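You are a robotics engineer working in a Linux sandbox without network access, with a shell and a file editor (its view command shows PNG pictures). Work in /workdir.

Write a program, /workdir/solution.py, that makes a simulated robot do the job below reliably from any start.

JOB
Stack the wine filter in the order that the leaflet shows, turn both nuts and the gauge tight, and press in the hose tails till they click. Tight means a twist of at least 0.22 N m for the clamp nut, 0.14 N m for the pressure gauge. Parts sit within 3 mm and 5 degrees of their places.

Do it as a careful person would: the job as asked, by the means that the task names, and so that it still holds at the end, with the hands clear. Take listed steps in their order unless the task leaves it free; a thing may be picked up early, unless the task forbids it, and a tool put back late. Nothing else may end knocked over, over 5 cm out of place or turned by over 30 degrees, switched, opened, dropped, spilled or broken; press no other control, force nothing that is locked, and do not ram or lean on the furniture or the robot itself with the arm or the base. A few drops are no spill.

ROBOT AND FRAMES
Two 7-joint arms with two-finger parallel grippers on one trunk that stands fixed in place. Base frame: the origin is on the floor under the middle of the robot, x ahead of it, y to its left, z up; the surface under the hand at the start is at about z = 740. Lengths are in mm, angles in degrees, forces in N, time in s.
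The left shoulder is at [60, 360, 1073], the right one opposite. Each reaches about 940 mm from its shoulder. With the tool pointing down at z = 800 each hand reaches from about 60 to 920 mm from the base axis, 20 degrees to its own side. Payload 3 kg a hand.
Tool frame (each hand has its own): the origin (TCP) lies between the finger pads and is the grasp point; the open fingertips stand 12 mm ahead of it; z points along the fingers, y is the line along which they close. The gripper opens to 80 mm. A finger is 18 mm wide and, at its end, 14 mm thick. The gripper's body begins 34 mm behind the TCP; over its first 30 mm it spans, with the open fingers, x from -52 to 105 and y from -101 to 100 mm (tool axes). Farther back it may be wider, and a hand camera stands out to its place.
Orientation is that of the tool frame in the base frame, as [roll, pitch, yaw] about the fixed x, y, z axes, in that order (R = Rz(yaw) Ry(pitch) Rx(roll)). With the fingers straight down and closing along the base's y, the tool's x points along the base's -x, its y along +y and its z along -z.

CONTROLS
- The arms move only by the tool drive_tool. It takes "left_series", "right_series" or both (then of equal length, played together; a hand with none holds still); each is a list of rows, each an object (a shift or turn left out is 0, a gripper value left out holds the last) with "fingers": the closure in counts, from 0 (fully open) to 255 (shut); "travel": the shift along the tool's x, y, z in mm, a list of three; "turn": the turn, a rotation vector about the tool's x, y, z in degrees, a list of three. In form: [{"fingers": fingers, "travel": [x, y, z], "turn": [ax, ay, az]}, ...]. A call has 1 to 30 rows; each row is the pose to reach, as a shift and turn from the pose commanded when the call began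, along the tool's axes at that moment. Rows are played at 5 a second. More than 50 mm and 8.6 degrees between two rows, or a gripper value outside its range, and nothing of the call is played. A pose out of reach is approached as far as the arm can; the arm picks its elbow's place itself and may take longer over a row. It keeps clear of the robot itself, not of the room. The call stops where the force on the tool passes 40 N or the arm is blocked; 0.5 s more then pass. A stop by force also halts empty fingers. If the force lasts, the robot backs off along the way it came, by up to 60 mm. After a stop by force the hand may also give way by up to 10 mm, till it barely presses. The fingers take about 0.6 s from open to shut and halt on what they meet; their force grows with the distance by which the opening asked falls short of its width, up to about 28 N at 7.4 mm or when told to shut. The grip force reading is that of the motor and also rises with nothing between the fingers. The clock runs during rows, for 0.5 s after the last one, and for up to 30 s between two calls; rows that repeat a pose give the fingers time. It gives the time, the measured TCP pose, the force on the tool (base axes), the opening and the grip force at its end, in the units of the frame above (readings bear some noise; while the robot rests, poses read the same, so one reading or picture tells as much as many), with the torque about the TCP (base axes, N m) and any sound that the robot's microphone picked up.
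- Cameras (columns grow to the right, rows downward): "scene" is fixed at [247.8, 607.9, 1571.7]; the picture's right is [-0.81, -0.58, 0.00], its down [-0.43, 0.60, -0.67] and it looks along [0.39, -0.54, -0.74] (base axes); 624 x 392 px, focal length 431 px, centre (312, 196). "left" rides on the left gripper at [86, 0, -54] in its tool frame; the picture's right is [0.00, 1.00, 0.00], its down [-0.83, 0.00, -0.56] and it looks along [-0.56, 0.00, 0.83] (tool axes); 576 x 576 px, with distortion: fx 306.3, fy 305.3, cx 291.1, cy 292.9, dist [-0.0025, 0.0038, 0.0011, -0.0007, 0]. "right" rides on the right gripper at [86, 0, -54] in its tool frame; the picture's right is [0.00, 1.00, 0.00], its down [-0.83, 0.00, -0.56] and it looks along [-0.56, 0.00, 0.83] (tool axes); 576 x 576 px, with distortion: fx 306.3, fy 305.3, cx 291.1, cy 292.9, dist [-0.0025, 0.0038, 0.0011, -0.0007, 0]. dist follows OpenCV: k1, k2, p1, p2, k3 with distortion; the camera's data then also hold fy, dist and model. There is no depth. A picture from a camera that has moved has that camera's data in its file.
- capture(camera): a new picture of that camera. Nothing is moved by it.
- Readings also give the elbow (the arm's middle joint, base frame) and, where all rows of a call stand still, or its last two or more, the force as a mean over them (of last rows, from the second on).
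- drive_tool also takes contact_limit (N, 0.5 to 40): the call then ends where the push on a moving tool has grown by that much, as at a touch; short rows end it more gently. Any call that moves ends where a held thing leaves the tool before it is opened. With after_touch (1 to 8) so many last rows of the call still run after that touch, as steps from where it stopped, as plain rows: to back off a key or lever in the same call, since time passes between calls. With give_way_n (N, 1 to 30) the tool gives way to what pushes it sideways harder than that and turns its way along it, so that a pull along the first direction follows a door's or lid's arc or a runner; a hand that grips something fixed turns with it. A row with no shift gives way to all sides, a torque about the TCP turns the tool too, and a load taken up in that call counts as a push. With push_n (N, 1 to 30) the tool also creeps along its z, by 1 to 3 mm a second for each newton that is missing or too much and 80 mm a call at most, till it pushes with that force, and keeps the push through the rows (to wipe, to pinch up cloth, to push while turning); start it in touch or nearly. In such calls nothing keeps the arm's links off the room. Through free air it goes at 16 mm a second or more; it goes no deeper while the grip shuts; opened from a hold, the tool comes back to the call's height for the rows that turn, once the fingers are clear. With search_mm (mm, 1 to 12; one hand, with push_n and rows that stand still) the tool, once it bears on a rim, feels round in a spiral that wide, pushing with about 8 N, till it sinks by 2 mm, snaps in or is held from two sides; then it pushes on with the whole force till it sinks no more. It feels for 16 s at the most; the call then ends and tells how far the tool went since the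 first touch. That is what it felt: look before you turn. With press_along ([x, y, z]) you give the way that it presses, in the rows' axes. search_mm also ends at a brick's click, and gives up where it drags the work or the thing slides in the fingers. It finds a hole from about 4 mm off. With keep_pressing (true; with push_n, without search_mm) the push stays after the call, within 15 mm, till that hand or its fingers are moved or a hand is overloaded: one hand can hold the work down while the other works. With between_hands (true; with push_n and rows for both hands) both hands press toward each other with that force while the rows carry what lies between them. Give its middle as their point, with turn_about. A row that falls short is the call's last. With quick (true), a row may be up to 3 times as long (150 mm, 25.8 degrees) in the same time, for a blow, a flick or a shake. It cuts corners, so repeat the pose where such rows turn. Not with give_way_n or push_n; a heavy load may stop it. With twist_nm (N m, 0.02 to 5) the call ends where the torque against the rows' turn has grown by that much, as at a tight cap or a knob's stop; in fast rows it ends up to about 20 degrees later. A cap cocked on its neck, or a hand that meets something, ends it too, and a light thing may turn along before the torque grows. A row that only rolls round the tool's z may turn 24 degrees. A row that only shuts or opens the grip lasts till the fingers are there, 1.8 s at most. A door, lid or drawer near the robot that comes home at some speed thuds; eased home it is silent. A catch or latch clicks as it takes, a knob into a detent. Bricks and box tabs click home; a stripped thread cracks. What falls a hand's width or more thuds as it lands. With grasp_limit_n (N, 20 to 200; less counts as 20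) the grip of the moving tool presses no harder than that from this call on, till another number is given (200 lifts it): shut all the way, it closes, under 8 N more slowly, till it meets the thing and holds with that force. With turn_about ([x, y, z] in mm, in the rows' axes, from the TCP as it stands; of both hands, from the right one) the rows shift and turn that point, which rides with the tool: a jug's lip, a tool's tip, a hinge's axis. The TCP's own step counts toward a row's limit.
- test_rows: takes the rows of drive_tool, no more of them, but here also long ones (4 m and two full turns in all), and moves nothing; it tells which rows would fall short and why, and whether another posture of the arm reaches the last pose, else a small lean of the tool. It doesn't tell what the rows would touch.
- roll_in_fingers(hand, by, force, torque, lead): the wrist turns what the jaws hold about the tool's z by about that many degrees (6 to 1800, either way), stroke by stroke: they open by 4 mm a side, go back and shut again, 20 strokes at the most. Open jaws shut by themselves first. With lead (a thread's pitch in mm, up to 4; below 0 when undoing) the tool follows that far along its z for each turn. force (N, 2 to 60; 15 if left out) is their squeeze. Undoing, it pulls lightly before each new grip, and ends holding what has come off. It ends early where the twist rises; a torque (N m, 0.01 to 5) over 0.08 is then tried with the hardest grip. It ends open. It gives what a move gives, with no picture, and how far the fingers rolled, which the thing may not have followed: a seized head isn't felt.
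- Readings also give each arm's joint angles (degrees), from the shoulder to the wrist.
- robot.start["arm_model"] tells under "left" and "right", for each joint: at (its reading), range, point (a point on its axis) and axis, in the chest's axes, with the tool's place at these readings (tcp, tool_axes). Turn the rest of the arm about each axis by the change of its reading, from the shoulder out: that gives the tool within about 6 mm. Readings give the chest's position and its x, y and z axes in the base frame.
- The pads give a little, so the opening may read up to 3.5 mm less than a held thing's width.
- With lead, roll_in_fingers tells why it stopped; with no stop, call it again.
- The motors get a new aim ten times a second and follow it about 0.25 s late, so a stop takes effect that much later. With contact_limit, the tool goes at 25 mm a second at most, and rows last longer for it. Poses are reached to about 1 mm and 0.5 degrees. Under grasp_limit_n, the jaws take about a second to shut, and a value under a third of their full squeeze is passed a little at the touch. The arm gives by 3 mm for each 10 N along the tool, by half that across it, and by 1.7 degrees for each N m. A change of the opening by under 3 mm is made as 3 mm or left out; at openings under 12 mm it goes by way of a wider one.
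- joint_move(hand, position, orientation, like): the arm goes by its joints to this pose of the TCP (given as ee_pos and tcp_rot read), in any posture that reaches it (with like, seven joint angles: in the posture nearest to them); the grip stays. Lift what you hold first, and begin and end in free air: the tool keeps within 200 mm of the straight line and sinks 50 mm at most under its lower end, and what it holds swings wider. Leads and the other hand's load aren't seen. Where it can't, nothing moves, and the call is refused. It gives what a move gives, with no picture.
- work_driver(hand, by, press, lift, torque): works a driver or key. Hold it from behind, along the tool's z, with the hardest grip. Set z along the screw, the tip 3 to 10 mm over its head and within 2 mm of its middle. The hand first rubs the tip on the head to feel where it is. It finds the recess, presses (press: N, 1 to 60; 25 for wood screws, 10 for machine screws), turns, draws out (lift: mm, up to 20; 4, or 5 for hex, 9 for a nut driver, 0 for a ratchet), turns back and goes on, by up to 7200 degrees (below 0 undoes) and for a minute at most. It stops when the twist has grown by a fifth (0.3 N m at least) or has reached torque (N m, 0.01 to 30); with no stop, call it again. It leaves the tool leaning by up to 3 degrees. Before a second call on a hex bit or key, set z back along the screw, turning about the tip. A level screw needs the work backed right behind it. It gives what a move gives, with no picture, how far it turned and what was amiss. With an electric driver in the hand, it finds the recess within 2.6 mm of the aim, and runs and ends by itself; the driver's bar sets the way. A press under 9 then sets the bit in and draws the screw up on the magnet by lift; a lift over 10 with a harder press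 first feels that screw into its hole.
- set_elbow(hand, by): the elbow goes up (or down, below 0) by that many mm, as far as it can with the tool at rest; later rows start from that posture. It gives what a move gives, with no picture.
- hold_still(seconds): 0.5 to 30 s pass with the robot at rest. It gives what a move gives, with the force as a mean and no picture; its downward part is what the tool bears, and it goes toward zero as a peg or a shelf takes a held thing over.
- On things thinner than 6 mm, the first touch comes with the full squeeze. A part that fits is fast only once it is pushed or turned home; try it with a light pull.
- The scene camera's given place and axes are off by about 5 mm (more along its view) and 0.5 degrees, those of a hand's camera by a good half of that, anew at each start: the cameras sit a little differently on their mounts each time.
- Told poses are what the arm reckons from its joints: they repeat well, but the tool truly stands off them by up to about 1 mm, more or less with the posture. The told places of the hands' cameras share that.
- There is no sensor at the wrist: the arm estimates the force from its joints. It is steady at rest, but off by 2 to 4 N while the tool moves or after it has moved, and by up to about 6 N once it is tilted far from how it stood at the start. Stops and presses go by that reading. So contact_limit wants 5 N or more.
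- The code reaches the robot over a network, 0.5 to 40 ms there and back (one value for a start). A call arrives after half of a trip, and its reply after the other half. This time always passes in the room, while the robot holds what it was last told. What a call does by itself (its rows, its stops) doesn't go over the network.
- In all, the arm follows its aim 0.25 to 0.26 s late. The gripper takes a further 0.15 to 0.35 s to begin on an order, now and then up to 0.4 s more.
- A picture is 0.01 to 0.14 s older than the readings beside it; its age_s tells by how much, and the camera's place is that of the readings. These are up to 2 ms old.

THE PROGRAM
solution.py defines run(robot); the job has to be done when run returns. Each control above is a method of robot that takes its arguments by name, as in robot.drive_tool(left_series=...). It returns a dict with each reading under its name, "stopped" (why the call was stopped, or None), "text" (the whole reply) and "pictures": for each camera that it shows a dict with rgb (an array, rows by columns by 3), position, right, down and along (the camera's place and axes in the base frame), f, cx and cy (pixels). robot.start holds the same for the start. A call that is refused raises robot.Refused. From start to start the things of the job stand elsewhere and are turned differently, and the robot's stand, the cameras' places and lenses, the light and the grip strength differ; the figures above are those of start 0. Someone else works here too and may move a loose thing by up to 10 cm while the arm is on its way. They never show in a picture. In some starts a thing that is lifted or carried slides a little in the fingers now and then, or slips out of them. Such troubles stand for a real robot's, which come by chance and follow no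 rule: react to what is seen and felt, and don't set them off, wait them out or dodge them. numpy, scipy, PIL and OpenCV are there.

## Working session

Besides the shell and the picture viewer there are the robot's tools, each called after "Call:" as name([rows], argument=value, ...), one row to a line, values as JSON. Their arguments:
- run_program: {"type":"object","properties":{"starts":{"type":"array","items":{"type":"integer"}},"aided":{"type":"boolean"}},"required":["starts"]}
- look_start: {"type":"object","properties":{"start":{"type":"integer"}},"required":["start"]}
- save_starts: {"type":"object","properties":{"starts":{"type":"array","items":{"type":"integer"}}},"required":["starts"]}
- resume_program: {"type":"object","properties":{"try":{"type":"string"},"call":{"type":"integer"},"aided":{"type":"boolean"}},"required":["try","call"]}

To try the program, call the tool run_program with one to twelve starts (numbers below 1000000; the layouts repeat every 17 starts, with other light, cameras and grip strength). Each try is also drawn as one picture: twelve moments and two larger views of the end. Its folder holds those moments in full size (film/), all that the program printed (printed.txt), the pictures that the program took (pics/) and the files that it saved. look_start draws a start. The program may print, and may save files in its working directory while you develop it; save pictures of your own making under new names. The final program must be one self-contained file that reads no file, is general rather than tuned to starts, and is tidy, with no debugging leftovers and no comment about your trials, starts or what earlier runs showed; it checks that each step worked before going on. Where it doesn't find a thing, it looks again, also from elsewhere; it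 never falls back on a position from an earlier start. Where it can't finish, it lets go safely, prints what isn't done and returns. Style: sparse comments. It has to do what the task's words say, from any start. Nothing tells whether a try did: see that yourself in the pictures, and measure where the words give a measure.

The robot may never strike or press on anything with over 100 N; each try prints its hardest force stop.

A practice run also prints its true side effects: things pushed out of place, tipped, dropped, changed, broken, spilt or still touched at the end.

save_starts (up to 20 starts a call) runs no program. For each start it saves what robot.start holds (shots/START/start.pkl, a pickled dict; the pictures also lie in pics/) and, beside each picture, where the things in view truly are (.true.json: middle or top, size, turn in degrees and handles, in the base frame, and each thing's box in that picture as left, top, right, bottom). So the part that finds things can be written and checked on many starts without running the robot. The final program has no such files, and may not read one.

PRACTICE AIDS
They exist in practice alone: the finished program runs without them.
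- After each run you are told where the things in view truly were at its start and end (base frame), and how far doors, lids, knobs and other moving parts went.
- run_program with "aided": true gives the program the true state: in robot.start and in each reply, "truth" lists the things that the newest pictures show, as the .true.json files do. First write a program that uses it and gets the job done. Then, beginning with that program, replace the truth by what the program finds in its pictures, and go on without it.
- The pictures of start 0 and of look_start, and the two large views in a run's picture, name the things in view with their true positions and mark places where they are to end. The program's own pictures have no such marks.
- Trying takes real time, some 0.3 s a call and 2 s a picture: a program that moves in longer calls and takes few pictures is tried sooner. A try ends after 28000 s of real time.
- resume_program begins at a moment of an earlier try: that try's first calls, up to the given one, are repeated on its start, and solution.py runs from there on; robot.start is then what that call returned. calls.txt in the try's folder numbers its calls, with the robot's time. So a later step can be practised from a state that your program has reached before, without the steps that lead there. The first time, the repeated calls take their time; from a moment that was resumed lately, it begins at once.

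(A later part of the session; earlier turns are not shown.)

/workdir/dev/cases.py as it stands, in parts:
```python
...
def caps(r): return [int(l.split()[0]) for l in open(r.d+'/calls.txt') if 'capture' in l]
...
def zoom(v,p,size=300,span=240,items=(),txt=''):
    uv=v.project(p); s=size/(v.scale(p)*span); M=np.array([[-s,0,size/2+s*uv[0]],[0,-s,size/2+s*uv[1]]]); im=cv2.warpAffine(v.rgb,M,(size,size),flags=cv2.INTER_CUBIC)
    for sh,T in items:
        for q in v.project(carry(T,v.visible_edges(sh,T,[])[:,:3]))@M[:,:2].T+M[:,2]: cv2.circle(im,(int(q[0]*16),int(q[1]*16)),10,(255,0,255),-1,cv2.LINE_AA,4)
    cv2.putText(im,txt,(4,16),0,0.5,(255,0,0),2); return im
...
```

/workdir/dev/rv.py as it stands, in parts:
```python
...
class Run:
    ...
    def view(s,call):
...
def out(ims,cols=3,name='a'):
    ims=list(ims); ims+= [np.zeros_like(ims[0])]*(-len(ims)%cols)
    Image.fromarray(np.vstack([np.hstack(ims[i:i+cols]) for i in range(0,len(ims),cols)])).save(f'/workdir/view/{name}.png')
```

```bash
cd /workdir && cat src/c_see.py src/d_world.py
```

```text
# ---------------------------------------------------------------- pictures

class View:
    """A hand camera's picture, with the tool's pose and the camera's pose on the tool."""

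    def __init__(self, picture, tool, opening, camera):
        self.rgb = np.ascontiguousarray(picture["rgb"])
        self.soft = cv2.GaussianBlur(self.rgb.astype(np.float32), (0, 0), 0.7)
        self.focal = np.array([picture["f"], picture.get("fy", picture["f"])])
        self.centre = np.array([picture["cx"], picture["cy"]])
        self.dist = np.array(picture.get("dist", np.zeros(5)), float)
        self.size = np.array(self.rgb.shape[1::-1])
        self.tool, self.opening, self.camera = tool, opening, camera
        self.colours = self.open = None

    @property
    def T(self):
        return self.tool @ self.camera.mount

    def pixels(self, Q):
        depth = np.maximum(Q[..., 2], 1e-3)
        x, y = np.clip(Q[..., 0] / depth, -3, 3), np.clip(Q[..., 1] / depth, -3, 3)
        k1, k2, p1, p2, k3 = self.dist
        r = x * x + y * y
        s = 1 + r * (k1 + r * (k2 + r * k3))
        return np.stack([x * s + 2 * p1 * x * y + p2 * (r + 2 * x * x),
                         y * s + 2 * p2 * x * y + p1 * (r + 2 * y * y)], -1) * self.focal + self.centre

    def project(self, P):
        return self.pixels(carry(inv(self.T), P))

    def meet(self, uv, z):
        """Where the ray through a pixel comes down to the height z."""
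        T = self.T
        ray = T[:3, :3] @ np.r_[(uv - self.centre) / self.focal, 1]
        return T[:3, 3] + ray * (z - T[2, 3]) / min(ray[2], -0.05)

    def scale(self, P):
        return self.focal[0] / max(carry(inv(self.T), P)[2], 20)

    def inside(self, uv, border):
        return ((uv > border) & (uv < self.size - border)).all(-1)

    def at(self, uv):
        uv = np.clip(np.rint(uv).astype(int), 0, self.size - 1)
        return uv[..., 1], uv[..., 0]

    def paint_over(self, layer, value, shape, T, margin=3):
        """Sets a layer's pixels that a shape covers."""
        for solid in shape.solids:
            Q = carry(inv(self.T) @ T, lattice(*np.linspace(solid.lo, solid.hi, 7).T))
            if (Q[:, 2] > 15).any():
                hull = cv2.convexHull(np.rint(self.pixels(Q[Q[:, 2] > 15])).astype(np.int32))
                cv2.fillConvexPoly(layer, hull, value)
                cv2.polylines(layer, [hull], True, value, 2 * margin + 1)

    def classify(self):
        """Works out how well each pixel agrees with each of the paints."""
        if self.colours is not None:
            return
        self.open = np.pad(np.ones(self.size[::-1] - 6, np.uint8), 3)
        for shape, T in hand_parts(self.tool, self.opening)[:2] + [(Shape(PALM.solids[0]), self.tool)]:
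            self.paint_over(self.open, 0, shape, T)
        r, g, b = cv2.split(np.log(cv2.GaussianBlur(self.soft, (0, 0), 0.6) + 4) - self.camera.table)
        light, ruddy, warm = (r + g + b) / 3, r - g, (r + g) / 2 - b
        bare = ((np.abs(ruddy) < 0.03) & (np.abs(warm) < 0.04) & (light > -0.6) & (self.open > 0)).astype(np.float32)
        around = [cv2.blur(cv2.blur(image, (91, 91)), (91, 91)) for image in (bare * light, bare)]
        light -= np.maximum((around[0] - 0.005) / (around[1] + 0.05), -0.3)
        self.colours = np.ones((len(PAINTS), *light.shape), np.float32)
        for agreement, bounds in zip(self.colours, PAINTS.values()):
            for value, (lo, hi), blur in zip((light, ruddy, warm), bounds, (0.2, 0.04, 0.04)):
                np.minimum(agreement, 0.5 + np.minimum(value - lo, hi - value) / blur, out=agreement)
        np.maximum(self.colours, 0, out=self.colours)

    def patches(self, paint, least):
        """The middles and radii, in pixels, of the patches of a paint."""
        mask = ndimage.binary_fill_holes((self.colours[PAINT_NUMBER[paint]] > 0.5) & (self.open > 0))
        depth = cv2.GaussianBlur(cv2.distanceTransform(mask.astype(np.uint8), cv2.DIST_L2, 5), (0, 0), 1)
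        rows, columns = np.nonzero((depth == cv2.dilate(depth, np.ones((9, 9)))) & (depth > least))
        found = []
        for i in np.argsort(-depth[rows, columns]):
            uv = np.array([columns[i], rows[i]], float)
            if all(apart(uv, other) > radius for other, radius in found):
                found.append((uv, depth[rows[i], columns[i]]))
        return found

    def likeness(self, kind, T, shifts=np.zeros((1, 3)), spill_weight=0.8):
        """For each shift of a part: how well the colours agree with it, less the share of the pixels just round
        it that have its main colour too; and how much of it is in the open."""
        shape, paint = kind.shape, kind.paints[0]
        seen, weight = shape.side_seen(carry(inv(T), self.T[:3, 3]))
        weight = weight * (0.25 + np.maximum(shape.normals[seen] @ T[2, :3], 0))
        uv, middle = self.project(carry(T, shape.points[seen])), carry(T, shape.middle)
        hull = cv2.convexHull(uv.astype(np.float32))[:, 0]
        hull = np.vstack([hull, hull[:1]])
        run = np.r_[0, np.cumsum(norm(np.diff(hull, axis=0)))]
        halo = np.stack([np.interp(np.linspace(0, run[-1], 40, endpoint=False), run, c) for c in hull.T], 1)
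        out = unit(np.roll(halo, -1, 0) - np.roll(halo, 1, 0))[:, ::-1] * [1, -1]
        halo = halo + out * np.sign(((halo - uv.mean(0)) * out).sum()) * (2 + 3 * self.scale(middle))
        slide = (self.project(middle + shifts) - self.project(middle))[:, None]
        within, round_it = self.at(uv + slide), self.at(halo + slide)
        known = self.open[within] * weight
        agreement = (self.colours[(shape.paints[seen], *within)] * known).sum(1) / (known.sum(1) + 1e-6)
        spill = (self.colours[PAINT_NUMBER[paint]][round_it] * self.open[round_it]).sum(1)
        return agreement - spill_weight * spill / (self.open[round_it].sum(1) + 1.0), known.sum(1) / weight.sum()

    def scan(self, kind, rest, spot, yaws, span):
        """The resting pose, within span of a spot, in which a part agrees best with the colours."""
        for _ in range(2):
            shifts = lattice(*[np.linspace(-span, span, 11)] * 2, [0])
            agreement, share = np.stack([self.likeness(kind, kind.resting(spot, rest, yaw), shifts) for yaw in yaws], 1)
            merit = agreement * np.minimum(share / 0.85, 1)
            i, k = np.unravel_index(merit.argmax(), merit.shape)
            if merit[i, k] < 0.33:
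                return None
            spot, yaw, span = spot + shifts[k], yaws[i], span / 4
            yaws = yaws[i] + (yaws[1] - yaws[0]) * np.linspace(-0.6, 0.6, 5) if len(yaws) > 1 else yaws
        return kind.resting(spot, rest, yaw)

    def match(self, E, T, reach):
        """For the edge points E of a shape at T in the camera's frame: the nearest edges (or dark lines) in the
        picture, the normals there and how far each is to be trusted."""
        uv, dark = self.pixels(carry(T, E[:, :3])), E[:, 7] > 0
        if not len(E):
            return uv, uv, np.zeros(0)
        normal = unit(self.pixels(carry(T, E[:, :3] + 0.1 * E[:, 3:6])) - uv)[:, ::-1] * [-1, 1]
        s = np.arange(-reach - 2.0, reach + 2.1, 0.5)
        line = uv[:, None] + s[:, None] * normal[:, None]
        aside = (normal[:, ::-1] * [-1.1, 1.1])[:, None]
        c = sum(cv2.remap(self.soft, (line + k * aside).astype(np.float32), None, cv2.INTER_CUBIC,
                          borderMode=cv2.BORDER_REPLICATE) for k in (-1, 0, 1)) / 3
        grey = c.mean(2)
        step = np.sqrt(((c[:, 5:-3] - c[:, 3:-5]) ** 2).mean(2))
        valley = np.maximum(grey[:, 1:-7] + grey[:, 7:-1] - 2 * grey[:, 4:-4], 0) / 2
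        strength = np.where(dark[:, None], valley, step) * 10 / np.sqrt(np.abs(grey).mean(1, keepdims=True) + 10)
        offsets, before, mid, after = s[5:-5], strength[:, :-2], strength[:, 1:-1], strength[:, 2:]
        merit = np.where((mid >= before) & (mid > after), np.sqrt(mid) * np.exp(-(offsets / reach) ** 2), 0)
        i, k = np.arange(len(mid)), merit.argmax(1)
        a, b, c = before[i, k], mid[i, k], after[i, k]
        offset = offsets[k] + np.clip(0.25 * (a - c) / np.minimum(a - 2 * b + c, -1e-6), -0.25, 0.25)
        trust = E[:, 6] * np.clip((b - 1.5) / 6, 0, 1) * (merit[i, k] > 0) * (~dark | (reach < 3))
        return uv + offset[:, None] * normal, normal, trust

    def shows_through(self, shape, T, behind):
        """The share that is seen of the edges that a shape at T would hide."""
        eye, seen, count = carry(inv(T), self.T[:3, 3]), 0.0, 0.0
        for i, (other, at) in enumerate(behind):
            E = self.visible_edges(other, at, behind[:i] + behind[i + 1:])
            E = E[shape.hides(carry(inv(T) @ at, E[:, :3]), eye, -1.5)]
            seen, count = seen + self.match(E, inv(self.T) @ at, 2)[2].sum(), count + E[:, 6].sum()
        return seen / max(count, 8)

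    def visible_edges(self, shape, T, blockers):
        """T and the blockers' poses are in the base frame."""
        eye = self.T[:3, 3]
        E = shape.edges(carry(inv(T), eye))
        E = E[self.inside(self.project(carry(T, E[:, :3])), 8) & (E[:, 6] > 0)]
        E = E[~shape.hides(E[:, :3], carry(inv(T), eye))]
        for other, at in [*hand_parts(self.tool, self.opening)[:2], (Shape(PALM.solids[0]), self.tool), *blockers]:
            E = E[~other.hides(carry(inv(at) @ T, E[:, :3]), carry(inv(at), eye), 0.9)]
        return E


def fit_edges(sights, place, spread, reaches):
    """Finds the numbers x, of prior spread as given, that lay the shapes' edges on those in the pictures.

    sights holds (view, shape, blockers); place(x) gives each shape's pose in its camera's frame.
    Returns x and, for each sight, the share of its edges that were met.
    """
    spread = np.asarray(spread, float)
    x = np.zeros(len(spread))

    def misses(x):
        return np.concatenate([((sight[0].pixels(carry(T, P)) - goal) * normal).sum(1)
                               for sight, T, (P, goal, normal, _) in zip(sights, place(x), marks)])

    for number, reach in enumerate(reaches):
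        if number % 2 == 0:
            edges = [view.visible_edges(shape, view.T @ T, blockers) for (view, shape, blockers), T in zip(sights, place(x))]
        marks = [(E[:, :3], *sight[0].match(E, T, reach)) for sight, T, E in zip(sights, place(x), edges)]
        trust = np.concatenate([mark[3] for mark in marks])
        miss = misses(x)
        J = np.stack([(misses(x + 0.01 * e) - miss) / 0.01 for e in np.eye(len(x))], 1)
        step = np.zeros(len(x))
        for scale in np.geomspace(0.6 * reach, max(0.45, 0.2 * reach), 6):
            w = trust / (1 + ((miss + J @ step) / scale) ** 2) ** 2
            step = -np.linalg.solve(J.T @ (w[:, None] * J) + np.diag(spread ** -2), J.T @ (w * miss) + x / spread ** 2)
        x = x + step
    met = np.split(trust * np.exp(-misses(x) ** 2), np.cumsum([len(E) for E in edges])[:-1])
    return x, [m.sum() / max(E[:, 6].sum(), 20) for m, E in zip(met, edges)]


def measure(views, shape, T, spread, blockers=(), reaches=(5, 3, 2, 1.5), axes=np.eye(4)):
    """The shape's pose near T, and the share of its edges met in each view; spread is along the given axes."""
    start, middle = inv(axes) @ T, carry(inv(axes) @ T, shape.middle)
    cameras = [inv(view.T) @ axes for view in views]
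    x, met = fit_edges([(view, shape, blockers) for view in views],
                       lambda x: [camera @ nudged(start, x, middle) for camera in cameras], spread, reaches)
    return axes @ nudged(start, x, middle), met


class Camera:
    """What is learnt about a hand's camera: its pose on the tool and the log colour that the table has for it."""

    def __init__(self):
        self.mount, self.table = MOUNT, None

    def balance(self, views):
        spots = lattice(np.arange(350, 800, 10), np.arange(-550, 550, 10), [TABLE])
        seen = []
        for view in views:
            uv = view.project(spots)
            seen.append(np.log(view.soft[view.at(uv[view.inside(uv, 10) & (uv[:, 1] < 0.64 * view.size[1])])] + 4))
        seen = np.vstack(seen)
        tint = seen - seen.mean(1, keepdims=True)
        usual = np.median(tint, axis=0)
        for limit in (0.08, 0.04, 0.03):
            bare = norm(tint - usual) < limit
            usual = np.median(tint[bare], axis=0)
        self.table = (usual + np.median(seen[bare].mean(1))).astype(np.float32)


# ---------------------------------------------------------------- the table top

ON_A_SURFACE = (6, 6, 0.7, 0.4, 0.4, 6)
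ROUGHLY_LEVEL = (6, 6, 2.5, 3, 3, 8)
PROPPED = (5, 5, 3, 8, 8, 8)


class Thing:
    def __init__(self, kind, T, merit=0.0, eye=None):
        self.kind, self.T, self.merit, self.eye = kind, T, merit, eye

    @property
    def middle(self):
        return carry(self.T, self.kind.shape.middle)

    @property
    def slope(self):
        return between(self.T[:3, 2], UP)

    @property
    def propped(self):
        return self.kind.flat and 12 < self.slope < 168

    @property
    def points(self):
        """Whether it has a way along the table, as a plate has, or a round part on its side."""
        return self.kind.family == "plate" or self.kind.family != "disc" and 20 < self.slope < 160

    @property
    def heading(self):
        return heading(self.T[:3, 0 if self.kind.family == "plate" else 2])


def within(p, xs, ys):
    return xs[0] < p[0] < xs[1] and ys[0] < p[1] < ys[1]


class World:
    """Where things are. The built parts' poses are in the frame of the filter's base."""

    def __init__(self):
        self.base = self.tray = self.leaflet = None
        self.loose, self.built = [], []

    def filter_parts(self):
        return [(BASE, self.base)] + [(thing.kind.shape, self.base @ thing.T) for thing in self.built]

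    def obstacles(self, without=None):
        found = [(shape, T) for shape, T in ((TRAY, self.tray), (LEAFLET, self.leaflet)) if T is not None]
        found += [] if self.leaflet is None else [(LEAFLET_STAND, self.leaflet @ inv(LEAFLET_STANCE))]
        found += [] if self.base is None else self.filter_parts()
        return found + [(thing.kind.shape, thing.T) for thing in self.loose if thing is not without]

    def count(self, family):
        return sum(thing.kind.family == family for thing in self.built)

    def level(self):
        """The height of the stack's top over the table."""
        return FIRST_TOP + PITCH * self.count("plate")

    def room(self, p):
        return min(shape.distance(carry(inv(T), [p + 8 * UP]))[0] for shape, T in self.obstacles())

    def floor(self, p, kind):
        """The height of what a part at p would be resting on."""
        if self.base is not None and within(carry(inv(self.base), p), DECK_X, DECK_Y):
            on_stack = p[2] > TABLE + self.level() - RECESS and BASE.solids[1].side(*carry(inv(self.base), p)[:2]) < 0
            return TABLE + (self.level() if on_stack else DECK)
        q = np.full(3, np.inf) if self.tray is None else carry(inv(self.tray), p)
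        if kind.family == "disc" and min(apart(q, post) for post in POSTS) < 18:
            return TABLE + POST_TOP
        return TABLE + TRAY_TOP * within(q, TRAY_X, TRAY_Y)

    def settled(self, kind, T, tolerance=np.inf):
        """The resting pose that T is nearly in, or else T itself."""
        middle, slope = carry(T, kind.shape.middle), between(T[:3, 2], UP)
        rest, floor = min(kind.rests, key=lambda rest: abs(rest - slope)), self.floor(middle, kind)
        if abs(rest - slope) > tolerance or abs(middle[2] - kind.height(rest) - floor) > tolerance / 2:
            return T
        return kind.resting(np.r_[middle[:2], floor], rest, heading(T[:3, 2] if rest % 180 else T[:3, 0] * T[2, 2]))

    def prepare(self, view):
        """Keeps the leaflet's drawings and the grey deck from being taken for parts."""
        view.classify()
        if self.leaflet is not None:
            view.paint_over(view.open, 0, LEAFLET, self.leaflet, 4)
        view.paint_over(view.colours[PAINT_NUMBER["grey"]], 0.5, Shape(BASE.solids[0]), self.base, 1)

    def find_leaflet(self, views):
        on_page = carry(LEAFLET_STANCE, lattice((8, 30, 70, 110), np.linspace(-200, 200, 11), [0]))
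        beside = np.vstack([lattice((-8, -20), np.linspace(-200, 200, 11), [0]),
                            carry(LEAFLET_STANCE, lattice((0, 25, 50, 75), (-240, -220, 220, 240), [0]))])

        def merit(options):
            a, table = np.radians(options[:, 2:]), []
            for P in (on_page, beside):
                X = np.stack([options[:, :1] + P[:, 0] * np.cos(a) - P[:, 1] * np.sin(a),
                              options[:, 1:2] + P[:, 0] * np.sin(a) + P[:, 1] * np.cos(a), TABLE + P[:, 2] + 0 * a], -1)
                pixels = [view.at(view.project(X)) for view in views]
                known = sum(view.open[at].sum(1) for view, at in zip(views, pixels))
                bare = sum((view.colours[0][at] * view.open[at]).sum(1) for view, at in zip(views, pixels))
                table.append((bare + 15) / (known + 30))
            return table[1] - table[0]

        options = lattice(np.arange(660, 1000, 15.0), np.arange(-300, 420, 30.0), np.arange(-24, 25, 4.0))
        for step in (6.0, 2.0):
            best = options[merit(options).argmax()]
            options = best + step * lattice(*[np.arange(-3, 4)] * 3) * [1, 2, 0.25]
        if merit(best[None])[0] > 0.45:
            self.leaflet = flat((*best[:2], TABLE), best[2]) @ LEAFLET_STANCE

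    def find_tray(self, views):
        found = []
        for view in views:
            for uv, radius in view.patches("slate", 15)[:2]:
                T = view.scan(TRAY_KIND, 0, view.meet(uv, TABLE), np.arange(-30, 31, 10), 100)
                if T is not None:
                    T, met = measure(views, TRAY, T, (10, 10, 0.3, 0.05, 0.05, 4), reaches=(12, 8, 5, 3))
                    found.append((np.sort(met)[-2:].mean(), len(found), T))
        if found and max(found)[0] > 0.2:
            self.tray = max(found)[2]

    def find_base(self, views):
        """Goes by the two coloured rings round the ports."""
        found = []
        for view in views:
            rings = []
            for paint in ("red", "green"):
                mask = ((view.colours[PAINT_NUMBER[paint]] > 0.5) & (view.open > 0)).astype(np.uint8)
                outlines = cv2.findContours(cv2.dilate(mask, np.ones((3, 3))), cv2.RETR_EXTERNAL, cv2.CHAIN_APPROX_NONE)[0]
                rings.append([view.meet(np.array(cv2.minEnclosingCircle(o)[0]), TABLE + DECK) for o in outlines if len(o) > 25])
            for red, green in ((r, g) for r in rings[0] for g in rings[1] if 85 < apart(r, g) < 125):
                yaw = heading(red - green) - 90
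                T = flat((red + green) / 2 - DECK * UP - way(yaw) * PORTS["red tail"][0], yaw)
                T, met = measure([view], BASE, T, ON_A_SURFACE, [(t.kind.shape, T @ t.T) for t in self.built], (7, 5, 3, 2, 1.5))
                found.append((met[0], len(found), T))
        if found and max(found)[0] > 0.3:
            self.base = max(found)[2]
            return True
        return False

    def sight(self, view, kind, rest, uv):
        """The part of this kind that rests in this way round a pixel, if there is one."""
        height = kind.height(rest)
        floor = self.floor(view.meet(uv, TABLE + self.level() + height), kind)
        if floor < TABLE + self.level():
            floor = TABLE + POST_TOP * (kind.family == "disc")
        for _ in range(2):
            floor = self.floor(view.meet(uv, floor + height), kind)
        T = view.scan(kind, rest, view.meet(uv, floor + height) - height * UP, kind.yaws(rest, 20, 10), 0.9 * kind.patch)
        if T is None:
            return None
        T, met = self.lay_on(view, kind, rest, T)
        agreement, share = view.likeness(kind, T)
        if share[0] > 0.6 and agreement[0] > 0.4 and met > 0.35:
            merit = (agreement[0] + 2 * met) / 3 * min(1, 0.5 + 0.55 * share[0])
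            return Thing(kind, self.settled(kind, T, 8), merit - 0.08 * (rest != kind.rests[0]), view.T[:3, 3])

    @staticmethod
    def lay_on(view, kind, rest, T):
        """Fits the edges of a part at T, or of one that has much the same outline: end for end, or propped up on a
        neighbour. A plate's face is told from its back by the grooves, which only show from near by."""
        def fit(start, spread, handicap=0.0):
            found, met = measure([view], kind.shape, start, spread)
            return found, met[0] - handicap

        middle, plate = carry(T, kind.shape.middle), kind.family == "plate"
        fits = [fit(T, ROUGHLY_LEVEL)]
        if rest == 90 and kind.family in ("tail", "plate") or plate and view.scale(middle) > 1.05:
            fits.append(fit(kind.end_for_end(T), ROUGHLY_LEVEL))
        if kind.flat and rest == 0 and fits[0][1] < 0.65 and view.scale(middle) > 0.8:
            rise = 12 * (view.T[:3, 3] - middle) / (view.T[2, 3] - middle[2])
            tips = [25 * T[:3, :3] @ (way(angle) * (1, 0.4 if plate else 1, 1)) for angle in range(0, 360, 60)]
            fits += [fit(nudged(T, np.r_[rise, tip], middle), PROPPED, 0.12) for tip in tips]
        return max(fits, key=lambda fit: (fit[1] - 0.3) * view.visible_edges(kind.shape, fit[0], ())[:, 6].sum())

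    def sightings(self, view, kinds):
        self.prepare(view)
        found = []
        for kind in kinds:
            for uv, radius in (patch for paint in kind.paints for patch in view.patches(paint, 2.5)):
                p = view.meet(uv, TABLE + 10)
                if 0.35 < radius / view.scale(p) / kind.patch < 1.7 and within(p, (150, 1000), (-800, 900)):
                    found += [self.sight(view, kind, rest, uv) for rest in kind.rests]
                    if kind.family == "plate" and not (found[-1] and found[-1].merit > 0.65):
                        found.append(self.sight(view, kind, ON_EDGE, uv))
        return [thing for thing in found if thing]

    def hidden(self, thing, eye):
        return any(shape.hides(carry(inv(T), thing.middle[None]), carry(inv(T), eye), 0.3)[0]
                   for shape, T in self.obstacles(thing) if shape is not TRAY)

    def observe(self, views):
        """Takes in what the views show, and forgets the things that they show to be gone."""
        kinds = [kind for kind in KINDS.values() if sum(thing.kind is kind for thing in self.built) < kind.count]
        seen = [thing for view in views for thing in self.sightings(view, kinds)]
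        for thing in self.loose:
            checks = [view.likeness(thing.kind, thing.T) for view in views if not self.hidden(thing, view.T[:3, 3])]
            gone = any(share[0] > 0.85 and agreement[0] < 0.25 for agreement, share in checks)
            renewed = any(other.kind is thing.kind and other.merit > min(thing.merit - 0.1, 0.65)
                          and apart(other.middle, thing.middle) < thing.kind.patch for other in seen)
            if not gone and not renewed:
                seen.append(thing)
        self.loose = []
        for thing in sorted(seen, key=lambda t: -t.merit):
            middle, kind = thing.middle, thing.kind
            if thing.merit < 0.48 or sum(other.kind is kind for other in self.loose + self.built) >= kind.count:
                continue
            if any(apart(middle, other.middle) < 0.6 * (min(kind.patch, 20) + min(other.kind.patch, 20)) for other in self.loose):
                continue
            if thing.eye is None or not self.hidden(thing, thing.eye):
                self.loose.append(thing)
        for thing in self.loose:
            thing.eye = None
```

```bash
cd /workdir && cat src/z_dev.py dev/x_flip.py dev/x_fast.py dev/cases.py dev/t6.py dev/t12.py dev/ed.py dev/ls.sh dev/lr.sh
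```

```text
# dev helpers
import pickle, os, time as _time
from PIL import Image
np.set_printoptions(precision=2, suppress=True, linewidth=200)
_N = dict(calls=0, shots=0, t=0)
_log = open("log.txt", "w", buffering=1) if not os.path.exists("src") else None


def _fmt(x):
    if isinstance(x, np.ndarray) and x.shape == (4, 4):
        if x[2, 2] < 0:
            lean, yaw = lean_and_yaw(x)
            return f"{x[:3, 3]}y{yaw:.1f}l{lean[:2]}"
        return f"{x[:3, 3]}r{turn_of(x)}"
    if isinstance(x, (float, np.floating)): return f"{x:.2f}"
    if isinstance(x, tuple): return "(" + " ".join(map(_fmt, x)) + ")"
    return str(x)


def note(*a):
    print(f"[{_N['calls']}|{_N['t']:.0f}]", *map(_fmt, a), file=_log)


def trace(arm, control, arguments, reply):
    _N['calls'] += 1; _N['t'] = reply.get('time', _N['t'])
    if control in ("capture",): return
    how = {k: v for k, v in arguments.items() if not k.endswith("series") and k != "hand"}
    rows = arguments.get(arm.side + "_series", [{}])
    extra = {k: v for k, v in reply.items() if not k.startswith(('left_', 'right_', 'chest', 'text', 'pict', 'time', 'truth', 'stopped', 'stops so', 'left j', 'right j'))}
    note("    .", arm.side[0], control[:5], len(rows), rows[0].get("fingers", ""), how or "", arm.T, "F", np.array(arm.read("contact_force")), np.array(arm.read("torque")),
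         "w", arm.opening, arm.read("finger_force"), "q", np.round(arm.read("joint angles")).astype(int), (reply.get("stopped") or "")[:200], extra or "")


def show(view, items, tag, blockers=(), size=480):
    uvs = []
    for i, (shape, T) in enumerate(items):
        uvs.append(view.project(carry(T, view.visible_edges(shape, T, list(blockers) + list(items[:i]))[:, :3])))
    uv = np.vstack(uvs + [view.project(carry(items[0][1], items[0][0].middle))[None]])
    c = (uv.min(0) + uv.max(0)) / 2; s = size / ((uv.max(0) - uv.min(0)).max() + 40)
    M = np.array([[-s, 0, size / 2 + s * c[0]], [0, -s, size / 2 + s * c[1]]])
    im = cv2.warpAffine((255 * (view.rgb / 255.) ** 0.8).astype(np.uint8), M, (size, size), flags=cv2.INTER_CUBIC)
    for k, u in enumerate(uvs):
        for q in u @ M[:, :2].T + M[:, 2]:
            cv2.circle(im, (int(q[0] * 16), int(q[1] * 16)), 12, [(255, 0, 255), (0, 255, 255), (255, 255, 0)][k % 3], -1, cv2.LINE_AA, 4)
    cv2.putText(im, f"{_N['calls']} {tag}", (4, 16), 0, 0.55, (255, 0, 0), 2)
    _N['shots'] += 1
    Image.fromarray(im).save(f"v{_N['shots']:03d}_{_N['calls']}_{tag}.jpg", quality=88)


def show_world(world, views):
    note("world: leaflet", world.leaflet, "tray", world.tray)
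    for t in world.loose: note("   ", t.kind.name, t.middle, round(between(t.T[:3, 2], UP)), t.merit)


def checkpoint(job, **more):
    w = job.world
    state = dict(base=w.base, tray=w.tray, leaflet=w.leaflet, loose=[(t.kind.name, t.T, t.merit) for t in w.loose], built=[(t.kind.name, t.T, t.merit) for t in w.built],
                 cams=[(a.camera.mount, a.camera.table) for a in job.arms], calls=_N['calls'], more=more)
    pickle.dump(state, open(f"state_{_N['calls']}.pkl", "wb"))
    note("checkpoint", _N['calls'], len(w.built))


def resume(job):
    if job.left.robot.start["time"] < 1: return False
    s = pickle.load(open("/workdir/resume.pkl", "rb")); w = job.world
    w.base, w.tray, w.leaflet = s['base'], s['tray'], s['leaflet']
    w.loose, w.built = ([Thing(KINDS[n], T, m) for n, T, m in s[k]] for k in ('loose', 'built'))
    for a, (m, t) in zip(job.arms, s['cams']): a.camera.mount, a.camera.table = m, t
    _N['calls'] = s['calls']; job.more = s['more']
    return True


def inject(job):
    return np.zeros(3)



def probe_next(job, view):
    w = job.world; n = len(w.built) + 1
    if n >= len(LEAFLET_ORDER) or job.kind.family in TWISTS and False: return
    w.built.append(Thing(job.kind, job.seat.T))
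    kind = KINDS[LEAFLET_ORDER[n]]; seat = Seat(w, kind); place = w.base @ seat.T; parts = w.filter_parts(); fits = []
    if view.inside(view.project(place[:3, 3]), 60):
        for z in (0, seat.rest, *np.arange(seat.rest + 4, seat.lead_in, 4)):
            T, met = measure([view], kind.shape, shifted(place, z * UP), (0.7, 0.7, 2, 2, 2, 1), [(RODS, w.base)] + parts[1:])
            fits.append((met[0] * min(view.likeness(kind, T, spill_weight=0)[0][0] / 0.5, 1), len(fits), T))
        met, _, T = max(fits)
        note("  absent", kind.name, met, "through", view.shows_through(kind.shape, T, parts), view.likeness(kind, T, spill_weight=0)[0])
    w.built.pop()


_insert, _trace, _fetch, _sight, _set_down = Job.insert, trace, Job.fetch, World.sight, Job.set_down
_P = dict(kind=None)
def _rng(self):
    if not hasattr(self, "rng"): self.rng = np.random.default_rng(int(abs(self.world.base[:2, 3]).sum() * 1000))
    return self.rng
def _fetching(self):
    if not hasattr(self.seat, "mode"):
        u = _rng(self).random()
        self.seat.mode = {"plate": "flip" if u < 0.35 else "drop" if u < 0.85 else "", "disc": "drop" if u < 0.2 else ""}.get(self.kind.family, "")
        if self.seat.mode == "flip":
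            _P["kind"] = self.kind; note("PRETEND face down", self.kind.name)
            for t in self.world.loose:
                if t.kind is self.kind: t.T = t.kind.end_for_end(t.T)
    return _fetch(self)
def _sighting(self, view, kind, rest, uv):
    t = _sight(self, view, kind, rest, uv)
    if t and kind is _P["kind"] and t.slope < 10: t.T = kind.end_for_end(t.T)
    return t
def _setting(self, tool, T):
    if _P["kind"]:
        _P["kind"] = None
        for t in self.world.loose:
            if t.kind is self.kind and t.slope > 170: t.T = t.kind.end_for_end(t.T)
    return _set_down(self, tool, T)
def _dropping(self, tool):
    rng, arm, w = _rng(self), self.load.arm, self.world
    if self.seat.mode == "drop":
        self.seat.mode = ""
        spots = [t.middle + rng.uniform(30, 55) * way(rng.uniform(0, 360)) for t in w.loose if t.kind.family == "plate"]
        spots += [carry(w.base, (-95 - rng.uniform(0, 25), rng.uniform(-80, 80), 0)), carry(w.base, (rng.uniform(-80, 30), rng.choice([-1, 1]) * rng.uniform(105, 125), 0))]
        spots = [p for p in spots if arm.strain(pose(np.r_[p[:2], CRUISE], arm.T[:3, :3])) < 8 and p[0] < 760]
        if spots:
            p = spots[rng.integers(len(spots))].copy(); p[2] = CRUISE
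            arm.move(shifted(arm.T, (p[2] - arm.T[2, 3]) * UP))
            arm.move(pose(p, turn(np.r_[rng.normal(0, 3, 2), 0]) @ arm.T[:3, :3]))
            arm.grip(self.load.width + 5); arm.grip(0)
            note("DROPPED", self.kind.name, arm.T)
            raise Setback(f"test drop of the {self.kind.name}")
    return _insert(self, tool)
Job.insert, Job.fetch, World.sight, Job.set_down = _dropping, _fetching, _sighting, _setting
def trace(*a):
    _trace(*a)
    if _N['calls'] in (640,): raise RuntimeError("too many calls")
LEAFLET_ORDER = LEAFLET_ORDER[:10]


def _no_screw(self, height):
    arm = self.over_seat(self.kind.grip + height, self.kind.width + 16)
    self.seat.T = shifted(self.seat.T, self.seat.rest * UP * (height > 1))
    return arm, True
Job.screw = _no_screw
from rv import *
CASES={ '031_start207':('blue plate',(677,275,747),199,217),'031_start208':('black disc',(647,-55,754),171,230),'031_start212':('head plate',(500,131,763),351,460),
 '032_start214':('yellow plate',(701,58,747),None,None),'032_start216':('blue plate',(711,359,769),None,None),'032_start217':('blue plate',(614,322,747),None,None),
 '032_start218':('blue plate',(654,314,758),None,None),'032_start223':('white disc',(613,-76,752),None,None)}
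def caps(r): return [int(l.split()[0]) for l in open(r.d+'/calls.txt') if 'capture' in l]
def views_of(name,n=5,far=1e9):
    kind,p,a,b=CASES[name]; r=Run(name); p=np.array(p,float); cs=caps(r)
    cs=[c for c in cs if a<=c<=b] if a else cs[::-1]
    res=[]
    for c in cs:
        v=r.view(c)
        if v.inside(v.project(p),50) and v.project(p)[1]<430 and not any(norm(v.tool[:3,3]-o.tool[:3,3])<15 for _,o in res): res.append((c,v))
        if len(res)==n or (not a and cs.index(c)>60): break
    return r,KINDS[kind],p,res
def zoom(v,p,size=300,span=240,items=(),txt=''):
    uv=v.project(p); s=size/(v.scale(p)*span); M=np.array([[-s,0,size/2+s*uv[0]],[0,-s,size/2+s*uv[1]]]); im=cv2.warpAffine(v.rgb,M,(size,size),flags=cv2.INTER_CUBIC)
    for sh,T in items:
        for q in v.project(carry(T,v.visible_edges(sh,T,[])[:,:3]))@M[:,:2].T+M[:,2]: cv2.circle(im,(int(q[0]*16),int(q[1]*16)),10,(255,0,255),-1,cv2.LINE_AA,4)
    cv2.putText(im,txt,(4,16),0,0.5,(255,0,0),2); return im
if __name__=='__main__':
    ims=[]
    for name in list(CASES)[3:]:
        r,K,p,vs=views_of(name); row=[zoom(v,p,340,txt=f'{name[-3:]} {c}') for c,v in vs]; ims+=row+[np.zeros((340,340,3),np.uint8)]*(5-len(row))
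    out(ims,5)
from cases import *
import time
for name in CASES:
    r,K,p,vs=views_of(name,8)
    for c,v in vs:
        w=r.world(c); t0=time.time(); s=[t for t in w.sightings(v,[K]) if apart(t.middle,p)<40]
        print(name[-3:],c,f'sc {v.scale(p):.2f}',[(t.middle.round().tolist(),round(t.slope),round(float(t.merit),2)) for t in s])
from S import *
class R: start={}
j=Job(R)
for A,B in (j.arms,j.arms[::-1]):
  for P in ((450,0,1000),(500,0,1000),(450,-100,1000),(450,100,1000)):
    P=np.array(P,float)*(1,A.sign,1); print(A.side,P)
    for yaw in (-50,-70,-90,-110,-130):
        T=pose(P,upright(yaw*A.sign,-90)); w,e,bend,roll=A.posture(T)
        print('   ',yaw,round(float(A.strain(T)),1),'span',round(norm(w-A.shoulder)),'bend',round(bend),'roll',round(roll),'| B',[(round(float(B.strain(pose(P+55*UP,upright(yaw*A.sign+d)))),1),round(B.posture(pose(P+55*UP,upright(yaw*A.sign+d)))[3])) for d in (90,-90)])
def sub(f,a,b,n=1):
    s=open(f).read(); assert s.count(a)>=1,(f,a); assert n==0 or s.count(a)==n,(f,a,s.count(a)); open(f,'w').write(s.replace(a,b))
#!/bin/bash
# ls.sh run from to : plans and setbacks only
f=$(ls -d /workdir/runs/$1*|head -1)/log.txt
awk -F'[][|]' -v a=${2:-0} -v b=${3:-9999} '$2>=a && $2<=b' $f | grep -E "PLAN|SETBACK|DROPPED|PRETEND|sized|in hand|checkpoint" | sed -E -e "s/\{'width': ([0-9.]+).*'opening': [0-9.]+\}/w\1/" -e 's/\[0\. 0\. 1\.\]//' -e 's/stopover None//' -e 's/([0-9])\.[0-9]+([] ])/\1\2/g' -e 's/  +/ /g' -e 's/; the commanded.*//' | cut -c1-${4:-170}
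#!/bin/bash
# lr.sh run from to
f=$(ls -d /workdir/runs/$1*|head -1)/log.txt
awk -F'[][|]' -v a=$2 -v b=$3 '$2>=a && $2<=b' $f | sed -e 's/; the commanded pose.*measured one//' -e 's/(the readings.*stop)//' -e 's/stopped in row \([0-9]*\) ([a-z]* hand): the force on the tool changed by as much as was asked/TOUCH \1/' -e 's/\] \[[^]]*\] w/] w/' -e 's/  */ /g' -e 's/{}//' | cut -c1-${4:-200} | head -60
```

```bash
cd /workdir && cat dev/rv.py dev/S.py dev/t9.py; ls runs | tail -14; cp -r src src_bak_0230; dev/ls.sh 033_start231 540 640 150 | head -30
```

```text
import sys,re,glob,json,pickle; sys.path.insert(0,'/workdir/dev')
from S import *
from PIL import Image
class Run:
    def __init__(s,name):
        s.d=glob.glob(f'/workdir/runs/{name}*')[0]; s.log=open(s.d+'/log.txt').read().splitlines()
        s.states={int(re.search(r'state_(\d+)',f).group(1)):f for f in glob.glob(s.d+'/state_*.pkl')}
    def state(s,call):
        k=max([c for c in s.states if c<=call] or [min(s.states)]); return pickle.load(open(s.states[k],'rb'))
    def world(s,call):
        st=s.state(call); w=World(); w.base,w.tray,w.leaflet=st['base'],st['tray'],st['leaflet']
        w.loose,w.built=([Thing(KINDS[n],T,m) for n,T,m in st[k]] for k in ('loose','built')); return w
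    def view(s,call):
        caps=[int(l.split()[0]) for l in open(s.d+'/calls.txt') if 'capture' in l]
        f=sorted((f for f in glob.glob(f'{s.d}/pics/*.png') if '/000_' not in f),key=lambda f:int(f.split('/')[-1].split('_')[0]))[caps.index(call)]; side=f[:-4].split('_')[-1]; p=json.load(open(f[:-4]+'.json')); p['rgb']=np.array(Image.open(f).convert('RGB'))
        for l in s.log:
            m=re.match(r'\[(\d+)\|\d+\]     \. (.) .*?\[([-\d. ]+)\]y([-\d.]+)l\[([-\d. ]+)\].* w ([-\d.]+)',l)
            if m and int(m.group(1))<=call and m.group(2)==side[0]: last=m
        tool=pose(np.array(last.group(3).split(),float),turn(np.r_[np.array(last.group(5).split(),float),0])@upright(float(last.group(4))))
        c=Camera(); c.mount,c.table=s.state(call)['cams'][side=='right']
        return View(p,tool,float(last.group(6)),c)
def crop(view,items,size=600,blockers=()):
    uvs=[view.project(carry(T,view.visible_edges(sh,T,list(blockers))[:,:3])) for sh,T in items]
    uv=np.vstack(uvs); c=(uv.min(0)+uv.max(0))/2; k=size/((uv.max(0)-uv.min(0)).max()+30)
    M=np.array([[-k,0,size/2+k*c[0]],[0,-k,size/2+k*c[1]]]); im=cv2.warpAffine((255*(view.rgb/255.)**0.7).astype(np.uint8),M,(size,size),flags=cv2.INTER_CUBIC)
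    for i,u in enumerate(uvs):
        for q in u@M[:,:2].T+M[:,2]: cv2.circle(im,(int(q[0]*16),int(q[1]*16)),16,[(255,0,255),(0,255,255),(255,255,0)][i%3],-1,cv2.LINE_AA,4)
    return im
def out(ims,cols=3,name='a'):
    ims=list(ims); ims+= [np.zeros_like(ims[0])]*(-len(ims)%cols)
    Image.fromarray(np.vstack([np.hstack(ims[i:i+cols]) for i in range(0,len(ims),cols)])).save(f'/workdir/view/{name}.png')
import glob,sys,types
src=''.join(open(f).read() for f in sorted(glob.glob('/workdir/src/[a-z]_*.py')))
open('/workdir/dev/_s.py','w').write(src)
from _s import *; import _s
np.set_printoptions(precision=2,suppress=True,linewidth=170)
from cases import *
import time,_s
_s._log=sys.stdout
class R: start={}
for name,c in (('031_start207',214),('031_start208',179),('031_start212',353),('032_start214',548),('032_start216',394),('032_start217',292),('032_start217',372),('032_start218',282),('032_start223',225)):
    r=Run(name); K=KINDS[CASES[name][0]]; w=r.world(c); j=Job(R); j.world=w; j.turn_to(K); p=np.array(CASES[name][1],float)
    w.loose=[t for t in w.loose if t.kind is not K]; w.observe([r.view(c)])
    th=[t for t in w.loose if t.kind is K and apart(t.middle,p)<30]; print(name,[(t.middle.round(),round(t.slope)) for t in th])
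    t0=time.time(); th and j.plan(th); print('   %.1fs'%(time.time()-t0))
r=Run('031_start207'); K=KINDS['blue plate']; w=r.world(214); j=Job(R); j.world=w; j.turn_to(K)
for p in ((609,293),(500,300),(450,0),(450,-300),(650,400)):
  for yaw in (0,60,120):
    w.loose=[t for t in w.loose if t.kind is not K]; t=Thing(K,K.end_for_end(K.resting(np.r_[p,TABLE],0,yaw))); w.loose.append(t)
    print(p,yaw,round(min(shape.distance(carry(inv(T),[t.middle]))[0] for shape,T in w.obstacles(t))),end=' '); j.plan([t])
032_start220
032_start221
032_start222
032_start223
033_start230
033_start231
033_start232
033_start233
033_start234
033_start235
033_start236
033_start237
033_start238
033_start239
[545|887] DROPPED head plate [508 41 955]y-57.8l[2 3]
[545|887] SETBACK test drop of the head plate
[557|907] PLAN head plate 10 right [505 62 774]y-0.0l[0. 0.] w23 None [612 -0 857]y22.4l[-0 1] 
[564|923] sized head plate [505 63 766. ] slope 11 [0 0]
[568|929] SETBACK the fingers missed the head plate
[585|963] PLAN head plate 11 left [506 69. 775]y-60.0l[0. 0.] w23 None [613 0 857]y-37.9l[-2 -2] 
[592|983] sized head plate [505 68 766] slope 12 [0 0]
[596|988] SETBACK the fingers missed the head plate
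[610|1004] PLAN head plate 10 right [489 59 774]y-150.0l[0. 0.] w23 None [613 -0 857]y51.4l[ 0 -0] 
[614|1014] PLAN head plate 12 left [489 59 774]y15.0l[0. 0.] w23 None [613 -0 857]y36.4l[-1 1] 
[620|1024] sized head plate [489 58 764] slope 0 [0 0]
[624|1028] SETBACK the fingers missed the head plate
[638|1044] PLAN head plate 13 left [489 58 772]y-150.0l[0. 0.] w23 None [612 -1 857 ]y51.5l[ 1 -1] 
```

```bash
cd /workdir && cat > dev/t13.py <<'E'
from cases import *
ims=[]
for name,cs,p in (('033_start231',(562,564,590,592,618,620),(500,62,760)),('031_start207',(214,216),(677,275,747))):
    r=Run(name); cc=caps(r)
    for c in cs:
        c=max(k for k in cc if k<=c); v=r.view(c); ims.append(zoom(v,np.array(p,float),330,200,txt=f'{name[-3:]} {c}'))
out(ims,4)
E
cd dev && python t13.py; ls ../runs/033_start231 | grep -v '^v\|state' ; grep -i "head" ../runs/033_start231/*.txt | grep -v "^../runs/033_start231/log" | cut -c1-300 | head -5
```

```text
calls.txt
film
film.png
log.txt
pics
printed.txt
solution.py
../runs/033_start231/printed.txt:Setback: test drop of the head plate.
../runs/033_start231/printed.txt:Setback: the fingers missed the head plate.
../runs/033_start231/printed.txt:Setback: the fingers missed the head plate.
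../runs/033_start231/printed.txt:Setback: the fingers missed the head plate.
../runs/033_start231/printed.txt:Not done: head plate
```

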